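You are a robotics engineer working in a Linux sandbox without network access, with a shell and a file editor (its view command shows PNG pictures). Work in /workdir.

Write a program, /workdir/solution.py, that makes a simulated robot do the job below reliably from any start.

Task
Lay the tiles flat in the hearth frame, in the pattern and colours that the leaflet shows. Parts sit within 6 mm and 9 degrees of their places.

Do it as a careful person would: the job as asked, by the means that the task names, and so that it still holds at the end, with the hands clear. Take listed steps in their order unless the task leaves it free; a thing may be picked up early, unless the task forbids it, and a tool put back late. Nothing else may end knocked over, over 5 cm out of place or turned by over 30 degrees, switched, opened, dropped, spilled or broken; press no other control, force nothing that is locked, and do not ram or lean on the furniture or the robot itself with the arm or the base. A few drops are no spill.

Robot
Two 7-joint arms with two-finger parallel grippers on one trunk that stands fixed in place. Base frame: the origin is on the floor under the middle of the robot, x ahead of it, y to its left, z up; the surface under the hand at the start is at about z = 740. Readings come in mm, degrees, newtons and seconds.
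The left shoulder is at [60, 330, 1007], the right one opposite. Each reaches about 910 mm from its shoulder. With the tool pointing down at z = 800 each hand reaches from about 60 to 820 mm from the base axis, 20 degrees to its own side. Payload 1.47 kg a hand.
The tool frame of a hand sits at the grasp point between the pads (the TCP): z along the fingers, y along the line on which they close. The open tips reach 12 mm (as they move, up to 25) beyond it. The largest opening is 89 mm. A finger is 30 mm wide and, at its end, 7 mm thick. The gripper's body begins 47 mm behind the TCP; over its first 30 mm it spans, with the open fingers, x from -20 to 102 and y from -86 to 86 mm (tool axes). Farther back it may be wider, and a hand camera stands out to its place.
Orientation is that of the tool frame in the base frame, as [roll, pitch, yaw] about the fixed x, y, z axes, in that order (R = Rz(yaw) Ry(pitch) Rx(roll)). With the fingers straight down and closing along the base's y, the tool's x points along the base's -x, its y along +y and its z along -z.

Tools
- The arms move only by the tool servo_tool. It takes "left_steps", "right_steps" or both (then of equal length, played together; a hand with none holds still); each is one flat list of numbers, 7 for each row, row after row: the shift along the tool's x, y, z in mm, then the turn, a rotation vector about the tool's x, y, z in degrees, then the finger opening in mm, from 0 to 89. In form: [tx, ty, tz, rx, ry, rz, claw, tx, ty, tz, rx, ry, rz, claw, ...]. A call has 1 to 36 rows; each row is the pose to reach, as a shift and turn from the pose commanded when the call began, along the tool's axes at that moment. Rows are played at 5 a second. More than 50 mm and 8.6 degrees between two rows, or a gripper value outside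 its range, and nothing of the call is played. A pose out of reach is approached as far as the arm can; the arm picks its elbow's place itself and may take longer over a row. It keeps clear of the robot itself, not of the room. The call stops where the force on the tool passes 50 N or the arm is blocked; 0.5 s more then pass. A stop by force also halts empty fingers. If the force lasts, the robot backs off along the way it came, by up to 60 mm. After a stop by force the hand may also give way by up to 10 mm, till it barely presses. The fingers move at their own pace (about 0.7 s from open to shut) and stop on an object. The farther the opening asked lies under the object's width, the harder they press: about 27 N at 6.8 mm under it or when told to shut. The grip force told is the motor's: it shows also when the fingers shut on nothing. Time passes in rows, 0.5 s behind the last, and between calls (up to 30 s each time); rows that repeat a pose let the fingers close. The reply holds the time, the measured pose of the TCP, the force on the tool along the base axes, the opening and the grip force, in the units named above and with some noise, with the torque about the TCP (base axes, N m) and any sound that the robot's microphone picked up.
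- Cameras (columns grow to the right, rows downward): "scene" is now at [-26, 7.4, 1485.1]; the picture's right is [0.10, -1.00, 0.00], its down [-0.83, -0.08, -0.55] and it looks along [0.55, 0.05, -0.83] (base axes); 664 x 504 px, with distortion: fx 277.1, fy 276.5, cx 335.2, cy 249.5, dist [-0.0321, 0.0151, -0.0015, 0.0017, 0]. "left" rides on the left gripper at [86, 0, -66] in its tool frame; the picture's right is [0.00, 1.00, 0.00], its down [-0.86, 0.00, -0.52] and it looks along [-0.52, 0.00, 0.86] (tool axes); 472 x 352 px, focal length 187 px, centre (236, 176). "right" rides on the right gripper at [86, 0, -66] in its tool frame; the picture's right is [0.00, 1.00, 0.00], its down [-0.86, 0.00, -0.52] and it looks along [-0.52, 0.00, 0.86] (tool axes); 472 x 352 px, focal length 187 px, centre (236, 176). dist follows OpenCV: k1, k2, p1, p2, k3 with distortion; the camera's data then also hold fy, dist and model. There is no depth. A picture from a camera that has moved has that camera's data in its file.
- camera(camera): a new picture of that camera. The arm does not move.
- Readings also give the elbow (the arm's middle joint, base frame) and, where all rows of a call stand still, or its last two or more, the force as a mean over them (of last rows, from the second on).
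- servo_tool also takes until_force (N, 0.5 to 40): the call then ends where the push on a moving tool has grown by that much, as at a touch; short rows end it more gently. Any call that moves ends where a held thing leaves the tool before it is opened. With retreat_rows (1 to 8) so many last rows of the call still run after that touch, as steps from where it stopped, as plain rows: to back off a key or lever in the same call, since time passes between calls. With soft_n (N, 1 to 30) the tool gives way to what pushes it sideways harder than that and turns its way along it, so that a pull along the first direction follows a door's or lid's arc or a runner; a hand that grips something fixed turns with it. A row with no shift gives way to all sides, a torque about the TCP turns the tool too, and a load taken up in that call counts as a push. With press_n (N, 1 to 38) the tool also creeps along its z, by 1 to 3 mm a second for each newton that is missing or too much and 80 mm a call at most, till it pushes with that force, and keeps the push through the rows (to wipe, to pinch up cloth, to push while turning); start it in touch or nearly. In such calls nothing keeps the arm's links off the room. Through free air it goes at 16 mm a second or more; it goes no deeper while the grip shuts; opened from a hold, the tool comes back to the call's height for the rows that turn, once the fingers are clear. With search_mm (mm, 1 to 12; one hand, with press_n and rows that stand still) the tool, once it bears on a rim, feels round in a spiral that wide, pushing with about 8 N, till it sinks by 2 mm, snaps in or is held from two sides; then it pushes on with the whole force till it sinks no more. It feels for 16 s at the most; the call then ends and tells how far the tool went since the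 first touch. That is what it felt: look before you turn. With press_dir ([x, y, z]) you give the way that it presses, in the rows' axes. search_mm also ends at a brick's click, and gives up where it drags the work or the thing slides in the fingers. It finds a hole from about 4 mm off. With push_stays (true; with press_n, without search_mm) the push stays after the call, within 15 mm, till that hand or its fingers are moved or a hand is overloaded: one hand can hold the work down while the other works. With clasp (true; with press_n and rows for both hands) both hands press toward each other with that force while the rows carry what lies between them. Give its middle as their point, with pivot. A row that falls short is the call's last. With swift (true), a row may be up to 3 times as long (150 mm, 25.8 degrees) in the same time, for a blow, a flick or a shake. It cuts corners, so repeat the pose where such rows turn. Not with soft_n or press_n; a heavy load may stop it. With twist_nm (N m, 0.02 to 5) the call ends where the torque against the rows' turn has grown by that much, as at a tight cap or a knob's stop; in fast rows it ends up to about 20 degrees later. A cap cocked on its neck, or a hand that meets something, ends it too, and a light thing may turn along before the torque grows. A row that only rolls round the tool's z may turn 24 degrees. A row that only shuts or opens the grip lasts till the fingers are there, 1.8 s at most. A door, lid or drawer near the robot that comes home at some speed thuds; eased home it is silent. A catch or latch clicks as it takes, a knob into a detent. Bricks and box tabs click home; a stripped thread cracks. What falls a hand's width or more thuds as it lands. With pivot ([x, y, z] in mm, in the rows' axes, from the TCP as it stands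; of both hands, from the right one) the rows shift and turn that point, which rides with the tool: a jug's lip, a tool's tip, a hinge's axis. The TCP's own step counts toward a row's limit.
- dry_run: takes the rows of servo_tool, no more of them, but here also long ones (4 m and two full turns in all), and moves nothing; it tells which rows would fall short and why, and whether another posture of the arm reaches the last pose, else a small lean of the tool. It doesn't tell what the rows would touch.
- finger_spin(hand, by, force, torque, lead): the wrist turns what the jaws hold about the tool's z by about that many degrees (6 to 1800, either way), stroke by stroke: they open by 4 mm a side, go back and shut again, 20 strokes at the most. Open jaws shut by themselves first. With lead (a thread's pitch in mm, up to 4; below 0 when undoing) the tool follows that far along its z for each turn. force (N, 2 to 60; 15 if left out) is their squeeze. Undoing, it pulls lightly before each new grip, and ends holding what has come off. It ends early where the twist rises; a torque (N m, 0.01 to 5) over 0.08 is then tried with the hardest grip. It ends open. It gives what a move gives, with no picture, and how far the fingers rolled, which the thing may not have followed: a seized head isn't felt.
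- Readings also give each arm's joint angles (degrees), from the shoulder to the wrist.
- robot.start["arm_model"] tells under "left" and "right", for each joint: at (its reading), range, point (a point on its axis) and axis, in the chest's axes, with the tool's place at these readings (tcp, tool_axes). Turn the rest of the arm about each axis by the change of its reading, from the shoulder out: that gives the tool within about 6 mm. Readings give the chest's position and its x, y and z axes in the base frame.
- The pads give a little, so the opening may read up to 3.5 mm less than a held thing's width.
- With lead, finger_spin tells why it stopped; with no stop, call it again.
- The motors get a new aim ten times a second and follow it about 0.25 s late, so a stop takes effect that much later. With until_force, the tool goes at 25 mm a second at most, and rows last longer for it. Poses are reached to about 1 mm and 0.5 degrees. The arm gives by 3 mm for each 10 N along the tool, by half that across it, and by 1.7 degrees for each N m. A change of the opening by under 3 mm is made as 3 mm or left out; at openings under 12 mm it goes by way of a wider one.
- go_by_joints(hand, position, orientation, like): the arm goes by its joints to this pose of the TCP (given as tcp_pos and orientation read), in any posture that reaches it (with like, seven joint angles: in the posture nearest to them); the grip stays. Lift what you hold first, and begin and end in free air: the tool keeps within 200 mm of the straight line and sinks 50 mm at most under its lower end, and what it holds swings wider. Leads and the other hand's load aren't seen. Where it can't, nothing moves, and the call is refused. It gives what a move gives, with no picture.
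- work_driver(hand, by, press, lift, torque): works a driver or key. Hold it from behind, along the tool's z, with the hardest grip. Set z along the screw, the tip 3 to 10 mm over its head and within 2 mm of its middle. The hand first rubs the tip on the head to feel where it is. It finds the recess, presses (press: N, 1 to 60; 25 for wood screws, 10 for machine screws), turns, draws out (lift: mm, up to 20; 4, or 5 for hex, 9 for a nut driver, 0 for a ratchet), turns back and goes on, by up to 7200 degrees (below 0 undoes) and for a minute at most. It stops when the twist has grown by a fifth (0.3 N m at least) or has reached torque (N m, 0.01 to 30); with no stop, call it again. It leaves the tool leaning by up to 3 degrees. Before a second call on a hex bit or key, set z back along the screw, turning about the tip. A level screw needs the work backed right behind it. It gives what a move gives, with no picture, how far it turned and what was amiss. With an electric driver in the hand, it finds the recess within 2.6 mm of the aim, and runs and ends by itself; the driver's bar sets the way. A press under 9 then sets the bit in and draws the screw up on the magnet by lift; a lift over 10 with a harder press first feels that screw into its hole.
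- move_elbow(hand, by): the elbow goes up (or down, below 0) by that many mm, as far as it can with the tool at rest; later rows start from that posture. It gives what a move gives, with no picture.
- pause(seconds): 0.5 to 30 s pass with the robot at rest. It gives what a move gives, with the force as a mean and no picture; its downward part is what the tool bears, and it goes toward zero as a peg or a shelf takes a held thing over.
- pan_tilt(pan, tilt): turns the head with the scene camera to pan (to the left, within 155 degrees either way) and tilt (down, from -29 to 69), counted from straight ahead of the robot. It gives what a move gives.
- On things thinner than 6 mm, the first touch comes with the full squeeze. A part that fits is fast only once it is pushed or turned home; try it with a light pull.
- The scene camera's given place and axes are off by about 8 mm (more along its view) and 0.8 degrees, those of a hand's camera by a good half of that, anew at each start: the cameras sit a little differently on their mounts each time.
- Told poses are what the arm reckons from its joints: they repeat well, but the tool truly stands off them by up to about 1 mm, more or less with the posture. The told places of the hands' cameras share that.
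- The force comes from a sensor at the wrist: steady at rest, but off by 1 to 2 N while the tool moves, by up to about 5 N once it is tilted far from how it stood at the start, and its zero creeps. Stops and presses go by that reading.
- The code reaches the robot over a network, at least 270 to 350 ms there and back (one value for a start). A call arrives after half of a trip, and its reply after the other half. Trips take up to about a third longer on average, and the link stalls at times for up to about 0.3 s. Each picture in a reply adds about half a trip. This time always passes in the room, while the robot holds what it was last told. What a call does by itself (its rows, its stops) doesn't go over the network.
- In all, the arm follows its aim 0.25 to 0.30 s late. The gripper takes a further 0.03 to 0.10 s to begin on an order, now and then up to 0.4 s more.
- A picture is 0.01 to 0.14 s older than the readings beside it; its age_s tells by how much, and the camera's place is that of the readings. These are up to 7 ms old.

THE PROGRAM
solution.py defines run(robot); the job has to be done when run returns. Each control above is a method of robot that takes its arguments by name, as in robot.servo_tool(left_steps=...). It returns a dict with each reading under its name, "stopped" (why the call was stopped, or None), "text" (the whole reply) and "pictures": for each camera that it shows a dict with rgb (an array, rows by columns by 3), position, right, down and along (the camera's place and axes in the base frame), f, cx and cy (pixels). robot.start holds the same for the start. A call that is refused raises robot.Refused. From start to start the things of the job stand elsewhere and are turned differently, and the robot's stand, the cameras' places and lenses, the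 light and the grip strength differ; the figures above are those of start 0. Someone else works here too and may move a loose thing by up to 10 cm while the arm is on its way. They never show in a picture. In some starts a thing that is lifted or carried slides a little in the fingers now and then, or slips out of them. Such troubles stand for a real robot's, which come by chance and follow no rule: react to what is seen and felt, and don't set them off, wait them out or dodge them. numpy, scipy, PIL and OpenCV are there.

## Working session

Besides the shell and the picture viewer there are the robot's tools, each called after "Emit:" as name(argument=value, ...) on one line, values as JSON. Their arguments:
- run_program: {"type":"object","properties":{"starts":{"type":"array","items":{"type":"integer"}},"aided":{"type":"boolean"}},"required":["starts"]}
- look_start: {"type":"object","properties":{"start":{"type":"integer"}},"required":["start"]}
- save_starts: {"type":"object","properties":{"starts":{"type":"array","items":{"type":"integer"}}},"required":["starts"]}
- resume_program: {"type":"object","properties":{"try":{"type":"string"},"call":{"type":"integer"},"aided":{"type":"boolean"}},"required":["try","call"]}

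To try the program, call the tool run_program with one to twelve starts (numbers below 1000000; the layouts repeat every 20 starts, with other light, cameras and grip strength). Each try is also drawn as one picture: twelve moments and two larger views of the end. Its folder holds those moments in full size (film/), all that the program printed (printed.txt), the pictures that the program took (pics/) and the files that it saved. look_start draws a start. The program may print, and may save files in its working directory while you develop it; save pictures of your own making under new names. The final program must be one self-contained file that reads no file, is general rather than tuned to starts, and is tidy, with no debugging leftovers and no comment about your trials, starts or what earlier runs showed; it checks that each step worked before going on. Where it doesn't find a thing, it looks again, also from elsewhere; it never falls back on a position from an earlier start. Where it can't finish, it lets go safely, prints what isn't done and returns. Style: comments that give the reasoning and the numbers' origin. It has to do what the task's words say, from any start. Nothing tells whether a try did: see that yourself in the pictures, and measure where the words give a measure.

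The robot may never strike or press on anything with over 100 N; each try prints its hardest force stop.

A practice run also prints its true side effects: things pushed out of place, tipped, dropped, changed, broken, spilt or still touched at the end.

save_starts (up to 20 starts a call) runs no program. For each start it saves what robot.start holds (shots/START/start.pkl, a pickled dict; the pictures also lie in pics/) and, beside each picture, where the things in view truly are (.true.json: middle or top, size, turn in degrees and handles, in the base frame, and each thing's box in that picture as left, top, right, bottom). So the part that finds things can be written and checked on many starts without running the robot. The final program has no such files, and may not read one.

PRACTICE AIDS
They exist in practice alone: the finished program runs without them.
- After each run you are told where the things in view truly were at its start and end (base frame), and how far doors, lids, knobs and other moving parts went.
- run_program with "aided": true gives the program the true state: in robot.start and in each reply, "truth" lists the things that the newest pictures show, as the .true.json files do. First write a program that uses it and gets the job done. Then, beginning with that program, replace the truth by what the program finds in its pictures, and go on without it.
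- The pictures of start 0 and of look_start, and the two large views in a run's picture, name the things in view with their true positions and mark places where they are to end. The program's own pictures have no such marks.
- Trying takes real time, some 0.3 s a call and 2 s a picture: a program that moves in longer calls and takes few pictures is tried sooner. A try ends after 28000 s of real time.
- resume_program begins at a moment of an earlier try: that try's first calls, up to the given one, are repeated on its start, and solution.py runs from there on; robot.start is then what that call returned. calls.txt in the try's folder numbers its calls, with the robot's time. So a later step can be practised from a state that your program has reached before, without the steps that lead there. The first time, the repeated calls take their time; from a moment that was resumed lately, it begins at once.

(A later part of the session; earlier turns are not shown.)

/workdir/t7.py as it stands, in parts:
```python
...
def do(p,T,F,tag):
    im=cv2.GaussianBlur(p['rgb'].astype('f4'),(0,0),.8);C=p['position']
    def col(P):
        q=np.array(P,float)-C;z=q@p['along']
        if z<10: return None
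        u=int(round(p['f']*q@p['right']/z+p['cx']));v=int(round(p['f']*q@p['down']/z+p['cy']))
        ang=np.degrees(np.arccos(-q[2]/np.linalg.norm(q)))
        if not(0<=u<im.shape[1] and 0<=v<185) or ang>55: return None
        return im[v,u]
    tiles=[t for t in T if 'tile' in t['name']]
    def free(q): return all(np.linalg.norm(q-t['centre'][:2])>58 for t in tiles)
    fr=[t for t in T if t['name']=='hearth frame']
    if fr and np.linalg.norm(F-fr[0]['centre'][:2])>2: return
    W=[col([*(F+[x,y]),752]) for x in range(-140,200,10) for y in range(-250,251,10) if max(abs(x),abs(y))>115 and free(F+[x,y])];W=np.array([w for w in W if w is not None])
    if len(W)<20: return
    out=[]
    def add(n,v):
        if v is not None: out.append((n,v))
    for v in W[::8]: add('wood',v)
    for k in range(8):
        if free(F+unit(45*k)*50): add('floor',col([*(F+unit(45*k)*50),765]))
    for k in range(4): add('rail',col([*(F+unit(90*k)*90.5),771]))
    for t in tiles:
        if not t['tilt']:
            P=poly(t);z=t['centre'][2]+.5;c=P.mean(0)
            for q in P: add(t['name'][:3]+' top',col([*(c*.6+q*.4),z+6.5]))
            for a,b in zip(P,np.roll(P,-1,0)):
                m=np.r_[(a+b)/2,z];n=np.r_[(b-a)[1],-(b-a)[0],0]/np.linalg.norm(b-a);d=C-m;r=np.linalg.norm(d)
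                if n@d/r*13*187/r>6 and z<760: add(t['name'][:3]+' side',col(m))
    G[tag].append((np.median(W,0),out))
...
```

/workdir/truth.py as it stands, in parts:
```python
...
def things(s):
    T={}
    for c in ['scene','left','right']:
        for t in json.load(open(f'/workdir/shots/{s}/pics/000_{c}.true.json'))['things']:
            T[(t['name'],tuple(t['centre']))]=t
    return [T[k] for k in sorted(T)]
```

View /workdir/v/a.png

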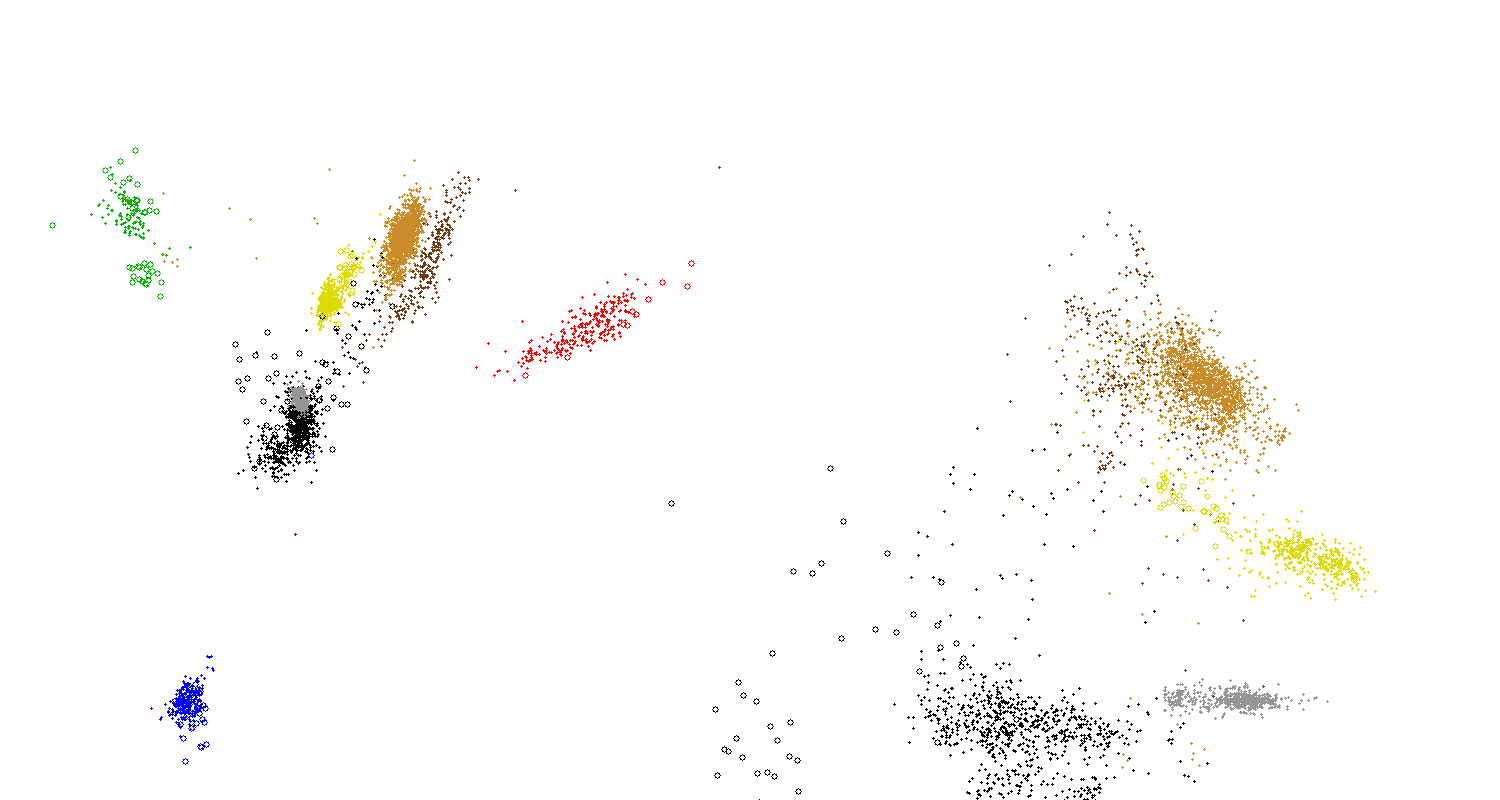

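```bash
cd /workdir && rm parts/a_arm.py && cat > parts/1_geometry.py <<'E'
"""Lays the hearth mosaic in the leaflet's order: squares, oblongs, triangles, centre.

The head camera finds the frame and reads the centre's colour off the leaflet. Each hand then
feels the frame's floor and calibrates its camera on the rim. From there on one loop runs: look,
choose the next thing to do, do it, check it. Whatever goes amiss ends in a fresh survey.

Lengths are in mm, angles in degrees, forces in N; places are in the base frame.
"""
from collections import namedtuple
from functools import cached_property, lru_cache
from itertools import product

import cv2
import numpy as np
from scipy import ndimage
from scipy.optimize import least_squares
from scipy.spatial.transform import Rotation

# Measures of the kit. Heights follow from the table at 740: a 12 mm board, the frame's 13 mm
# slab on it, and 6 mm rails on that. Each hand zeroes its own height on the frame's floor.
TABLE, BOARD, FLOOR, RIM = 740, 752, 765, 771
INNER, OUTER = 83, 98    # half widths of the frame, inside and outside its rails
THICK = 13               # of every tile

# The joints (2 mm) have no room for a finger (7 mm), so a tile is held by its top only. With
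# this much the finger tips stay over the rim while the tile stands on the floor.
GRIP_DEPTH = 5.5
UP = np.array([0., 0., 1.])
RANDOM = np.random.default_rng(0)


class Mishap(Exception):
    """A step did not work out; the scene has to be surveyed anew."""


# ---------------------------------------------------------------------------------- geometry

def wrap(angle, period=360):
    return (angle + period / 2) % period - period / 2


def heading(angle):
    """The level unit vector at this angle from x."""
    return np.array([np.cos(np.radians(angle)), np.sin(np.radians(angle)), 0])


def bearing(vector):
    return float(np.degrees(np.arctan2(vector[1], vector[0])))


def apart(a, b):
    """Distance as seen from above."""
    return np.linalg.norm(np.asarray(a)[..., :2] - np.asarray(b)[..., :2], axis=-1)


def at_height(p, z):
    return np.array([p[0], p[1], z], float)


def turn(vector):
    return Rotation.from_rotvec(vector, degrees=True).as_matrix()


def tilt_of(axis):
    """The level rotation vector that takes the vertical to this axis."""
    hinge = np.cross(UP, axis)
    return hinge / max(np.linalg.norm(hinge), 1e-9) * np.degrees(np.arccos(np.clip(axis[2], -1, 1)))


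def lattice(xs, ys, z=0):
    x, y = np.meshgrid(xs, ys, indexing='ij')
    return np.stack([x, y, np.full(x.shape, z)], -1).astype(float)


def ramp(x, zero, one):
    return np.clip((x - zero) / (one - zero), 0, 1)


class Shape:
    """A tile's prism. Its origin is midway between the two sides that the fingers take (±y)."""

    def __init__(self, name, outline, period):
        self.name, self.period = name, period    # it looks the same after a turn by period
        self.outline = np.array(outline, float)
        self.edges = np.roll(self.outline, -1, 0) - self.outline
        self.normals = self.edges[:, ::-1] * [1, -1] / np.linalg.norm(self.edges, axis=1)[:, None]
        self.corners = np.array([[*c, z] for z in (THICK / 2, -THICK / 2) for c in self.outline])
        self.width = np.ptp(self.outline[:, 1])
        self.radius = np.linalg.norm(self.outline, axis=1).max()

    def outside(self, points):
        """How far points lie outside the outline; below 0 inside."""
        return (points[..., :2] @ self.normals.T - (self.normals * self.outline).sum(1)).max(-1)

    @lru_cache(None)
    def surface(self, spacing):
        """Points spread over all faces, each with its outward normal times its share of area."""
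        def cells(length):
            count = max(2, round(length / spacing))
            return (np.arange(count) + .5) / count, length / count

        low, size = self.outline.min(0), np.ptp(self.outline, axis=0)
        (xs, dx), (ys, dy), (zs, dz) = cells(size[0]), cells(size[1]), cells(THICK)
        face = lattice(low[0] + xs * size[0], low[1] + ys * size[1]).reshape(-1, 3)
        share = ramp(self.outside(face), dy / 2, -dy / 2)
        face, area = face[share > 0], share[share > 0, None] * dx * dy
        points = [face + UP * THICK / 2, face - UP * THICK / 2]
        areas = [area * UP, -area * UP]
        for start, edge, normal in zip(self.outline, self.edges, self.normals):
            steps, ds = cells(np.linalg.norm(edge))
            points.append([[*start + s * edge, (z - .5) * THICK] for s in steps for z in zs])
            areas.append([[*normal * ds * dz, 0]] * len(points[-1]))
        return np.vstack(points), np.vstack(areas)


def rectangle(length, width):
    return np.array([(1, -1), (1, 1), (-1, 1), (-1, -1)]) * [length / 2, width / 2]


SHAPES = {
    'black': Shape('square', rectangle(39, 39), 90),
    'red': Shape('oblong', rectangle(80, 39), 180),
    'cream': Shape('triangle', [(26.6, -13.3), (0, 13.3), (-26.6, -13.3)], 360),
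    'blue': Shape('blue centre', rectangle(56, 56), 90),
    'green': Shape('green centre', rectangle(56, 56), 90),
}
COUNT = {'black': 4, 'red': 4, 'cream': 4, 'blue': 1, 'green': 1}

# A place of the pattern in the frame's axes: where the leaflet has it, and where it is aimed at.
Slot = namedtuple('Slot', 'colour place aim yaw')


def pattern(centre_colour):
    """The leaflet's pattern in the order of its steps, with joints of 2 mm.

    All but the centre are aimed 1 mm nearer to the rails that they face. That is far inside the
    6 mm allowed, and leaves each later tile at least 3 mm of play to either side.
    """
    def slot(colour, angle, distance, outward, yaw):
        way = heading(angle)
        return Slot(colour, tuple(way * distance), tuple(way * (distance + outward)), yaw)

    corners, sides, root = range(45, 360, 90), range(0, 360, 90), np.sqrt(2)
    return ([slot('black', a, 61.5 * root, root, 0) for a in corners]
            + [slot('red', a, 61.5, 1, a - 90) for a in sides]
            + [slot('cream', a, 43.3, root, a - 90) for a in corners]
            + [slot(centre_colour, 0, 0, 0, 45)])


class Body:
    """Something rigid at the place p, with the axes R."""

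    def __init__(self, p, R):
        self.p, self.R = np.array(p, float), R

    @property
    def yaw(self):
        return bearing(self.R[:, 0])

    def to_base(self, points):
        return np.asarray(points) @ self.R.T + self.p

    def to_local(self, points):
        return (np.asarray(points) - self.p) @ self.R


class Tile(Body):
    def __init__(self, colour, p, R, flat=False):
        super().__init__(p, R)
        self.colour, self.shape = colour, SHAPES[colour]
        self.flat = flat        # it lies level, on the board or on the frame's floor
        self.checked = False    # it was seen from close by since anything last happened to it

    @property
    def corners(self):
        return self.to_base(self.shape.corners)

    @property
    def top(self):
        return self.corners[:, 2].max()

    @property
    def tilt(self):
        return tilt_of(self.R[:, 2] if self.R[2, 2] > 0 else -self.R[:, 2])

    @property
    def on_edge(self):
        return np.linalg.norm(self.tilt) > 55

    def skin(self):
        return np.vstack([self.to_base(self.shape.surface(2)[0]), self.corners])


class Frame(Body):
    """The hearth frame; its origin is the middle of its floor."""

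    def __init__(self, p, yaw):
        super().__init__(at_height(p, FLOOR), turn(yaw * UP))

    def ring(self, points):
        """Distance from the middle, as the half width of the square through the points."""
        return abs(self.to_local(points)[..., :2]).max(-1)

    def rails(self):
        rail = lattice([INNER, OUTER], [-OUTER, OUTER], RIM - FLOOR).reshape(-1, 3)
        return [self.to_base(rail @ turn(a * UP).T) for a in range(0, 360, 90)]

    def walls(self):
        """Points along the inside of the rails."""
        wall = lattice([INNER], np.linspace(-INNER, INNER, 84)).reshape(-1, 3)
        return np.vstack([self.to_base(wall @ turn(a * UP).T) for a in range(0, 360, 90)])

    def error(self, tile, place, yaw):
        """How far a tile is from a place given in the frame's axes, in mm and in degrees."""
        return (float(apart(tile.p, self.to_base(place))),
                abs(wrap(tile.yaw - self.yaw - yaw, tile.shape.period)))


E
cat > parts/2_vision.py <<'E'
# ------------------------------------------------------------------------------------ vision

def tip(gap):
    """How far the finger tips stand beyond the TCP: they swing on 55 mm links, from 12 mm
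    when wide open to 25 mm at the most."""
    return np.sqrt(55 ** 2 - (gap / 2 - 9) ** 2) - 29.8


class View:
    """A picture with the place of its camera."""

    def __init__(self, picture, white=(1, 1, 1), mount=np.zeros(6), offset=0, gap=None):
        self.picture, self.offset, self.gap = picture, offset, gap
        self.rgb = cv2.GaussianBlur(picture['rgb'].astype('f4') / np.float32(white), (0, 0), .9)
        self.f = picture['f']
        self.middle = np.array([picture['cx'], picture['cy']]) - .5    # pixel centres are whole
        self.remount(mount)

    def remount(self, mount):
        """Corrects the told camera by a shift and a turn in its own axes."""
        told = np.array([self.picture[name] for name in ('right', 'down', 'along')])
        self.eye = self.picture['position'] - self.offset + mount[:3] @ told
        self.axes = turn(mount[3:]).T @ told

    def pixels(self, in_camera):
        return in_camera[..., :2] / np.maximum(in_camera[..., 2:], 1) * self.f + self.middle

    def project(self, points):
        return self.pixels((points - self.eye) @ self.axes.T)

    @staticmethod
    def read(image, pixels):
        """The image between its pixels; 0 outside of it."""
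        flat = np.float32(pixels).reshape(-1, pixels.shape[-2], 2)
        values = cv2.remap(image, flat, None, cv2.INTER_LINEAR)
        return values.reshape(pixels.shape[:-1] + image.shape[2:])

    @staticmethod
    def fill(image, pixels, value):
        hull = cv2.convexHull(np.int32(np.clip(pixels, -4000, 4000) * 16))
        return cv2.fillConvexPoly(image, hull, value, shift=4)

    def silhouette(self, points):
        return self.fill(np.zeros(self.rgb.shape[:2], 'u1'), self.project(points), 1)

    @cached_property
    def usable(self):
        """1 where the picture tells something: off the gripper, and within 57 degrees of
        straight down, beyond which gloss bleaches the colours."""
        rows, columns = np.indices(self.rgb.shape[:2])
        rays = np.dstack([(columns - self.middle[0]) / self.f, (rows - self.middle[1]) / self.f,
                          np.ones(rows.shape)])
        usable = np.float32(-rays @ self.axes[:, 2] > .545 * np.linalg.norm(rays, axis=2))
        if self.gap is not None:
            usable[300:] = 0    # the gripper's body
            end, inner = tip(self.gap) + 2, self.gap / 2 - 2
            finger = [(inner, end), (inner + 13, end), (inner, end - 45), (inner + 21, end - 45)]
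            link = [(inner - 6, end - 42), (inner + 21, end - 36), (10, -47), (inner + 48, -47)]
            # The hand camera's place and axes in the tool frame, as given.
            axes = np.array([[0, 1, 0], [-.856, 0, -.517], [-.517, 0, .856]])
            for part, side in product((finger, link), (1, -1)):
                box = np.array([(x, side * y, z) for x in (-19, 19) for y, z in part])
                self.fill(usable, self.pixels((box - [86, 0, -66]) @ axes.T), 0)
        return usable

    @cached_property
    def colours(self):
        """For each material, how much each pixel looks like it, from 0 to 1.

        With the frame's floor as grey, (red - green, green - blue) over the brightness is about
        (0, -.05) on black, (.09, .18) cream, (.26, .27) the board, (.32, .22) the rails,
        (.72, .11) red, (-.29, -.5) blue and (-.43, .3) green. The ramps lie between those.
        Black differs from the floor in brightness only, which is taken relative to the board's.
        """
        level = self.rgb.mean(2) + 4
        a = (self.rgb[..., 0] - self.rgb[..., 1]) / level
        b = (self.rgb[..., 1] - self.rgb[..., 2]) / level
        wood = ramp(a, .1, .22) * ramp(a - b, .4, .2) * ramp(a + b, .8, .7)
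        bright = np.log(level / np.median(level[wood * self.usable > .8].tolist() or level))
        grey = ramp(a + b, .36, .12) * ramp(a + b, -.5, -.3) * ramp(abs(a - b), .35, .2)
        cream = ramp(a, .23, .13) * ramp(b, .04, .13) * ramp(b - a, -.03, .06) * ramp(a, -.1, 0)
        cream *= ramp(bright, -.6, -.25)
        return {'black': grey * ramp(bright, -.05, -.45), 'red': ramp(a - b, .12, .48),
                'cream': cream, 'blue': ramp(-a - b, .15, .55), 'green': ramp(b - a, .2, .55),
                'floor': grey * ramp(bright, -.6, -.25) * (1 - cream), 'wood': wood}

    def heights(self, frame, tiles):
        """For each pixel, the height of the known thing that hides all that is lower."""
        heights = np.zeros(self.rgb.shape[:2], 'f4')
        for rail in frame.rails():
            self.fill(heights, self.project(rail), RIM)
        for tile in sorted(tiles, key=lambda t: t.top):
            face = tile.corners[np.argsort(-tile.corners[:, 2])[:len(tile.shape.outline)]]
            self.fill(heights, self.project(face), face[:, 2].min())
        return heights

    def cover(self, evidence, surface, p, R):
        """For each of many poses, the evidence summed over a surface's picture, in steradians."""
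        points, areas = (np.float32(part) for part in surface)
        eye = np.float32(np.einsum('kji,kj->ki', R, self.eye - p))    # in the body's axes
        facing = eye @ areas.T - (points * areas).sum(1)
        shown = (facing > 0).any(0)
        if not shown.any():
            return np.zeros(len(p))
        rays = points[shown] - eye[:, None]
        values = self.read(evidence, self.pixels(rays @ np.float32(self.axes @ R).swapaxes(1, 2)))
        visible = R[:, 2] @ points[shown].T + p[:, 2:] > values[..., 1] - 1.5
        angles = np.maximum(facing[:, shown], 0) / np.einsum('kmi,kmi->km', rays, rays) ** 1.5
        return (angles * visible * values[..., 0]).sum(1)


def climb(score, p, R, shift, swing, rounds, axes=np.eye(3)):
    """Evolves poses toward the best score, by ever smaller random shifts and turns along the
    given axes. Returns the best place, its axes and its score."""
    p, R = np.reshape(p, (-1, 3)), np.reshape(R, (-1, 3, 3))
    scores = score(p, R)
    for size in .78 ** np.arange(rounds):
        best = np.argsort(-scores)[:10]
        parents = np.resize(best, 90)
        steps = RANDOM.normal(0, size, (2, len(parents), 3))
        new_p = p[parents] + (steps[0] * shift) @ axes.T
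        new_R = turn((steps[1] * swing) @ axes.T) @ R[parents]
        p, R = np.vstack([p[best], new_p]), np.vstack([R[best], new_R])
        scores = np.r_[scores[best], score(new_p, new_R)]
    best = scores.argmax()
    return p[best], R[best], scores[best]


class Match:
    """Judges poses of one tile by how well its picture covers its colour in some views."""

    def __init__(self, colour, views, frame, others):
        self.colour, self.shape, self.views = colour, SHAPES[colour], views
        self.evidence, self.counted = [], []
        for view in views:
            counted = view.usable.copy()
            for twin in (t for t in others if t.colour == colour):    # explained already
                counted[cv2.dilate(view.silhouette(twin.corners), None) > 0] = 0
            votes = cv2.GaussianBlur(2 * view.colours[colour] - 1, (0, 0), .8) * counted
            self.evidence.append(np.dstack([votes, view.heights(frame, others)]))
            self.counted.append(counted)

    def scorer(self, near):
        """A score for poses around a place: about 1 for a tile that is plain in all views."""
        ranges = np.array([np.linalg.norm(view.eye - near) for view in self.views])
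        surface = self.shape.surface(2.2 if ranges.min() < 200 else 4)
        whole = abs(surface[1][:, 2]).sum() / 2 * (ranges ** -2.).sum()
        return lambda p, R: sum(view.cover(evidence, surface, p, R)
                                for view, evidence in zip(self.views, self.evidence)) / whole

    def overlap(self, tile):
        """Intersection over union of the tile's picture and its colour within 6 mm of it, in
        each view that shows enough of it."""
        overlaps = []
        for view, evidence, counted in zip(self.views, self.evidence, self.counted):
            inside = view.silhouette(tile.corners)
            margin = max(3, round(6 * view.f / np.linalg.norm(view.eye - tile.p)))
            around = cv2.dilate(inside, None, iterations=margin)
            coloured = (evidence[..., 0] > 0) * around
            shown = inside * counted * ((evidence[..., 1] < tile.top - 1.5) | (coloured > 0))
            whole = cv2.contourArea(cv2.convexHull(np.float32(view.project(tile.corners))))
            if shown.sum() > .25 * whole:
                overlaps.append((shown * coloured).sum() / np.maximum(shown, coloured).sum())
        return overlaps or [0]

    def heat(self, grid):
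        """How much a patch of the colour stands out at each place of a 4 mm grid."""
        layers = []
        for z in (BOARD + 7, FLOOR + 7, FLOOR + 20):
            places = grid + UP * z
            votes = sum(v.read(e, v.project(places))[..., 0] for v, e in zip(self.views, self.evidence))
            seen = sum(v.read(v.usable, v.project(places)) for v in self.views)
            layers.append(np.clip(votes / np.maximum(seen, 1), 0, 1))
        patch = np.max(layers, 0)
        return ndimage.uniform_filter(patch, 4) - .7 * ndimage.uniform_filter(patch, 30)


def find_empty_frame(view, around, extent):
    """The frame, as an even grey square with warm wood on all four sides, or None."""
    warmth = np.log((view.rgb[..., 0] + 4) / (view.rgb[..., 2] + 4))
    image = np.dstack([warmth, view.usable])
    floor = lattice(*[np.linspace(-72, 72, 7)] * 2).reshape(-1, 3)
    side = lattice([93, 112], np.linspace(-70, 70, 6)).reshape(-1, 3)
    points = np.vstack([floor] + [side @ turn(a * UP).T for a in range(0, 360, 90)])

    def score(p, R):
        values = view.read(image, view.project(points @ R.swapaxes(1, 2) + p[:, None]))
        inside = values[:, :len(floor), 0]
        sides = values[:, len(floor):, 0].reshape(len(p), 4, -1).mean(2)
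        unseen = 1 - values[..., 1].mean(1)
        return sides.min(1) - inside.mean(1) - inside.std(1) - unseen / 2

    steps = np.arange(-extent, extent + 1, 12)
    places = (lattice(steps, steps, FLOOR) + at_height(around, 0)).reshape(-1, 3)
    p, R, best = max((climb(score, places, np.tile(turn(yaw * UP), (len(places), 1, 1)),
                            [6, 6, 0], [0, 0, 4], 8) for yaw in range(-45, 45, 15)),
                     key=lambda found: found[2])
    # Wood is warmer than the floor by about 0.55 in this measure.
    return Frame(p, wrap(bearing(R[:, 0]), 90)) if best > .25 else None


def floor_colour(view, frame):
    """The colour cast of a camera: what it makes of the empty frame's grey floor."""
    pixels = view.project(frame.to_base(lattice(*[np.linspace(-55, 55, 12)] * 2)))
    colour = np.median(view.read(view.rgb, pixels)[view.read(view.usable, pixels) > .9], 0)
    return colour / colour.mean()


def centre_votes(view):
    """Counts blue and green pixels with red on all four sides: only the leaflet shows that."""
    red = np.uint8(view.colours['red'] > .5)
    ringed = np.ones(red.shape, bool)
    for size, anchor in (((5, 30), (0, 2)), ((5, 30), (29, 2)), ((30, 5), (2, 0)), ((30, 5), (2, 29))):
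        ringed &= cv2.dilate(red, np.ones(size, 'u1'), anchor=anchor) > 0
    return np.array([(view.colours[colour][ringed] > .6).sum() for colour in ('blue', 'green')])


def rim_edges(view, points, along, outward, reach):
    """Looks for the rim's inner edge across each of the points, within reach (mm).

    Returns which were found, the pixels where, and the edge's normals in the picture.
    """
    pixels = view.project(points)
    tangent = view.project(points + along) - pixels
    tangent /= np.linalg.norm(tangent, axis=1)[:, None]
    normal = tangent[:, ::-1] * [1, -1]
    scale = ((view.project(points + outward) - pixels) * normal).sum(1)
    normal *= np.sign(scale)[:, None]
    span = 2 + reach * abs(scale).max()
    across = np.arange(-span, span, .25)
    strip = (pixels[:, None, None] + normal[:, None, None] * across[:, None, None]
             + tangent[:, None, None] * np.arange(-3, 4)[:, None])
    profile = view.read(view.rgb, strip).mean(2)
    step = (profile[:, 4:] - profile[:, :-4]) / (profile.mean(1, keepdims=True) + 1)
    strength = step[..., 0] - step[..., 2]    # from the grey floor to the warm rail
    if reach < 3:    # where the rail shows its dark inner wall, the edge is that wall's top
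        wall_shown = ((view.eye - points) * outward).sum(1) < 0
        strength[wall_shown] = step[wall_shown].mean(2)
    peak = strength.argmax(1)
    edge = pixels + normal * across[2 + peak, None]
    clear = view.read(cv2.erode(view.usable, None, iterations=4, borderValue=0), edge) > .99
    found = clear & (peak > 0) & (peak < strength.shape[1] - 1) & (strength.max(1) > .03)
    return found, edge, normal


def calibrate(views, frame):
    """Fits a hand camera's mount and the frame's place to the rim as seen with the wrist turned
    many ways. Returns (mount, frame), or None if the views disagree."""
    along = np.repeat([heading(a + 90) for a in range(0, 360, 90)], 16, 0)
    outward = np.cross(along, UP)
    rim = outward * INNER + along * np.tile(np.linspace(-72, 72, 16), 4)[:, None] + UP * (RIM - FLOOR)

    def arrange(x):
        for view in views:
            view.remount(x[3:])
        return Frame(x, x[2])

    def misses(x):
        points = arrange(x).to_base(rim)
        return [((view.project(points) - edge) * normal).sum(1)[found]
                for view, (found, edge, normal) in zip(views, edges)]

    x = np.r_[frame.p[:2], frame.yaw, np.zeros(6)]
    for reach in (14, 7, 3.5, 2, 1.5):
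        frame = arrange(x)
        edges = [rim_edges(view, frame.to_base(rim), along @ frame.R.T, outward @ frame.R.T, reach)
                 for view in views]
        # The mount is told to about 5 mm and 0.5 degrees, which serves as a weak prior.
        x = least_squares(lambda x: np.concatenate([*misses(x), x[3:6] / 20, x[6:] / 2]), x,
                          loss='soft_l1', f_scale=.4).x
    if all((abs(miss) < 1).sum() >= max(8, .6 * len(miss)) for miss in misses(x)):
        return x[3:], arrange(x)
    return None


class Board:
    """Where the board is open from above. Beyond it stand the leaflet and other tall things."""
    CELL = 4

    def __init__(self, views, frame):
        steps = np.arange(-400, 401, self.CELL)
        self.grid = lattice(steps, steps) + at_height(frame.p, 0)
        places = self.grid + UP * BOARD
        wood = sum(v.read(v.colours['wood'] * v.usable, v.project(places)) for v in views)
        seen = sum(v.read(v.usable, v.project(places)) for v in views)
        bare = ndimage.binary_opening(wood > .6 * np.maximum(seen, 1), iterations=2)
        parts, _ = ndimage.label(bare | (frame.ring(places) < OUTER + 15))
        board = np.uint8(parts == parts[len(steps) // 2, len(steps) // 2])
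        # Tiles leave gaps in the wood that are narrower than 130 mm; the leaflet is wider.
        board = cv2.morphologyEx(np.pad(board, 20), cv2.MORPH_CLOSE, np.ones((33, 33), 'u1'))[20:-20, 20:-20]
        distance = ndimage.distance_transform_edt
        self.distance = (distance(1 - board) - distance(board)) * self.CELL

    def beyond(self, points):
        """How far points lie off the board; below 0 on it."""
        cells = (np.asarray(points)[..., :2] - self.grid[0, 0, :2]) / self.CELL
        values = ndimage.map_coordinates(self.distance, cells.reshape(-1, 2).T, order=1, mode='nearest')
        return values.reshape(cells.shape[:-1])


E
cat > parts/3_arm.py <<'E'
# -------------------------------------------------------------------------------------- arms

LEVEL = np.zeros(3)    # no tilt: the fingers point straight down
TRAVEL = 850           # TCP height between places: the hand's body is then over all around


def tool_axes(yaw, tilt=LEVEL):
    """Fingers down, the camera's side toward yaw; then tilted by a level rotation vector."""
    return turn(tilt) @ turn(yaw * UP) @ np.diag([1., -1., -1.])


class Arm(Body):
    """One arm; p and R are its TCP as last measured, shifted so that both hands agree."""
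    # From the arm model: the wrist joint lies 247 mm behind the TCP and 76 mm nearer to the
    # shoulder, and the two links span 649 mm, of which 25 are left as they near full stretch.
    HAND, WRIST_OFFSET, SPAN = 247, 76, 624
    ROLL_LIMIT = 168    # the last joint turns by 175 degrees either way

    def __init__(self, robot, side):
        self.robot, self.side = robot, side
        self.sign = 1 if side == 'left' else -1
        self.shoulder = np.array([60, 330 * self.sign, 1007.])
        self.offset, self.mount, self.white = np.zeros(3), np.zeros(6), np.ones(3)
        self.opening, self.holding = 89, None
        self.read(robot.start)

    def read(self, reply):
        def value(name):
            return reply[f'{self.side}_{name}']

        self.p = np.array(value('tcp_pos')) - self.offset
        self.R = Rotation.from_euler('xyz', value('orientation'), degrees=True).as_matrix()
        self.gap, self.tilt = value('finger_gap'), tilt_of(-self.R[:, 2])
        # The yaw is counted on through full turns, by the last joint, so no path runs it out.
        by_joint = self.azimuth(self.p) + self.sign * value('joint angles')[6]
        self.roll = by_joint + wrap(bearing((turn(-self.tilt) @ self.R)[:, 0]) - by_joint)

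    def shift_origin(self, by):
        self.offset = self.offset + by
        self.p = self.p - by

    def azimuth(self, p):
        return bearing(np.asarray(p) - self.shoulder)

    def twist(self, p, yaw):
        """About how far the last joint is turned with the hand at this place and yaw."""
        return wrap(yaw - self.azimuth(p))

    def spare_reach(self, p, tilt=LEVEL):
        wrist = p + turn(tilt) @ UP * self.HAND
        return self.SPAN - np.hypot(apart(wrist, self.shoulder) - self.WRIST_OFFSET,
                                    wrist[2] - self.shoulder[2])

    def in_reach(self, p, tilt=LEVEL):
        """The place, drawn toward the shoulder as far as needed."""
        p = np.array(p, float)
        while self.spare_reach(p, tilt) < 0 and apart(p, self.shoulder) > 300:
            p -= 4 * heading(self.azimuth(p))
        return p

    def lean_for(self, p):
        """The outward lean of the tool that brings a far place in reach, 18 degrees at most."""
        lacking = np.clip(-self.spare_reach(p), 0, 70)
        return heading(self.azimuth(p) - 90) * np.degrees(np.arcsin(lacking / self.HAND)) * 1.1

    def pose(self, p, yaw=None, tilt=None):
        twist = self.twist(p, self.roll if yaw is None else yaw)
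        roll = self.azimuth(p) + np.clip(twist, -self.ROLL_LIMIT, self.ROLL_LIMIT)
        return np.r_[p, roll, self.tilt if tilt is None else tilt]

    def follow(self, poses, gap=None, step=35, hold=1, **guard):
        """Goes straight from pose to pose. Tells whether a guard ended the move at a touch."""
        self.opening = self.opening if gap is None else min(gap, 89)
        way = [np.r_[self.p, self.roll, self.tilt]]
        for goal in poses:
            change = goal - way[-1]
            count = max(np.linalg.norm(change[:3]) / step, np.linalg.norm(change[3:]) / 8, 1)
            way += list(np.linspace(way[-1], goal, int(np.ceil(count)) + 1)[1:])
        way += [way[-1]] * hold    # the arm follows a quarter second late
        for first in range(0, len(way) - 1, 36):
            origin, *rest = [Body(q[:3], tool_axes(q[3], q[4:])) for q in way[first:first + 37]]
            rows = [[*origin.to_local(row.p),
                     *Rotation.from_matrix(origin.R.T @ row.R).as_rotvec(degrees=True),
                     self.opening] for row in rest]
            reply = self.robot.servo_tool(**{f'{self.side}_steps': np.ravel(rows).tolist()}, **guard)
            self.read(reply)
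            stop = reply['stopped'] or ''
            if self.holding and ('left the tool' in stop or self.gap < 8):
                self.holding = None
                raise Mishap('the tile slipped out of the fingers')
            if 'as much as was asked' in stop:
                return True
            if stop:
                raise Mishap(f'the {self.side} arm {stop}')
        if np.linalg.norm(self.p - way[-1][:3]) > 12 and 'press_n' not in guard:
            raise Mishap(f'the {self.side} arm fell short of {way[-1][:3].round()}')
        return False

    def move(self, p, yaw=None, tilt=None, **options):
        return self.follow([self.pose(p, yaw, tilt)], **options)

    def settle(self, p, yaw, tilt=LEVEL, **options):
        """Moves until the measured pose is within 0.7 mm and 0.6 degrees of the goal."""
        goal = self.pose(p, yaw, tilt)
        for _ in range(3):
            self.follow([goal], hold=2, **options)
            if np.linalg.norm(self.p - goal[:3]) < .7 and abs(self.roll - goal[3]) < .6:
                return
        if np.linalg.norm(self.p - goal[:3]) > 2 or abs(self.roll - goal[3]) > 2:
            raise Mishap(f'the {self.side} arm does not get to {goal[:4].round()}')

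    def travel(self, p, yaw, tilt=LEVEL, height=TRAVEL, **options):
        """Up, across and down, so that nothing is swept on the way."""
        height = max(height, self.p[2], p[2])
        way = [self.pose(p, yaw, tilt)]
        if height > p[2] + 3:
            way.insert(0, self.pose(self.in_reach(at_height(p, height), tilt), yaw, tilt))
        if height > self.p[2] + 3:
            way.insert(0, self.pose(self.in_reach(at_height(self.p, height), self.tilt)))
        self.follow(way, **options)

    def feel(self, p, force=3):
        """Goes toward a place at 10 mm a second, till it touches. Tells whether it did."""
        return self.move(p, step=2, until_force=force)

    def set_fingers(self, gap):
        self.move(self.p, gap=gap, hold=2)

    def park(self):
        """Out to its own side, clear of the other arm and of the head camera's view. Going by
        the joints also undoes any odd posture that the elbow has drifted into."""
        self.move(self.in_reach(at_height(self.p, max(self.p[2], 960)), self.tilt))
        place = np.array([330., 430 * self.sign, 1020])
        yaw = self.azimuth(place) - 90 * self.sign
        try:
            self.read(self.robot.go_by_joints(hand=self.side, position=place.tolist(),
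                                              orientation=[180, 0, yaw],
                                              like=[-20, -30, 0, 130, 0, 70, -90]))
        except self.robot.Refused:
            self.travel(place, yaw)

    def snap(self):
        picture = self.robot.camera(camera=self.side)['pictures'][self.side]
        return View(picture, self.white, self.mount, self.offset, self.gap)

    def look(self, eye, yaw, lean=0):
        """A picture from about this place of the camera. Without lean it shows from 12 degrees
        behind straight down to 38 ahead, and on between the fingers; lean turns it back."""
        tilt = -lean * heading(yaw + 90)
        p = self.in_reach(eye - tool_axes(yaw, tilt) @ [86, 0, -66], tilt)
        self.travel(p, yaw, tilt, height=TRAVEL if apart(p, self.p) > 120 else 0, gap=89, hold=2)
        return self.snap()


E
cat > ev1.py <<'E'
import pickle,numpy as np,cv2
exec(open('parts/1_geometry.py').read()+open('parts/2_vision.py').read())
log=pickle.load(open('runs/005_start0/log.pkl','rb'))
COL={'black':(0,0,0),'red':(0,0,255),'cream':(0,255,255),'blue':(255,0,0),'green':(0,200,0),'floor':(190,190,190),'wood':(40,110,170)}
def show(v):
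    a=np.clip(v.rgb/v.rgb.mean()*110,0,255)[...,::-1].astype('u1').copy()
    c=np.zeros(v.rgb.shape);w=0
    for k,m in v.colours.items(): c+=m[...,None]*COL[k];w=w+m
    c=(c+np.maximum(1-w,0)[...,None]*(255,0,255))/np.maximum(w,1)[...,None]
    cs,_=cv2.findContours(np.uint8(v.usable),cv2.RETR_LIST,cv2.CHAIN_APPROX_NONE);cv2.drawContours(a,cs,-1,(0,255,0),1)
    return np.hstack([a,np.uint8(c*(.5+.5*v.usable[...,None]))])
if __name__=='__main__':
    W={'left':(.79,1.07,1.13),'right':(1.04,1.03,.93)};ims=[]
    for i,g in((2,89),(15,89),(44,39),(74,39),(98,27.6),(116,89),(125,89),(106,27.6)):
        c,p=list(log[i][1]['pictures'].items())[0];ims.append(show(View(p,W[c],gap=g)))
    cv2.imwrite('v/a.png',np.vstack([np.hstack(ims[i:i+2]) for i in range(0,8,2)]))
E
python3 ev1.py
```

```text
(no output)
```

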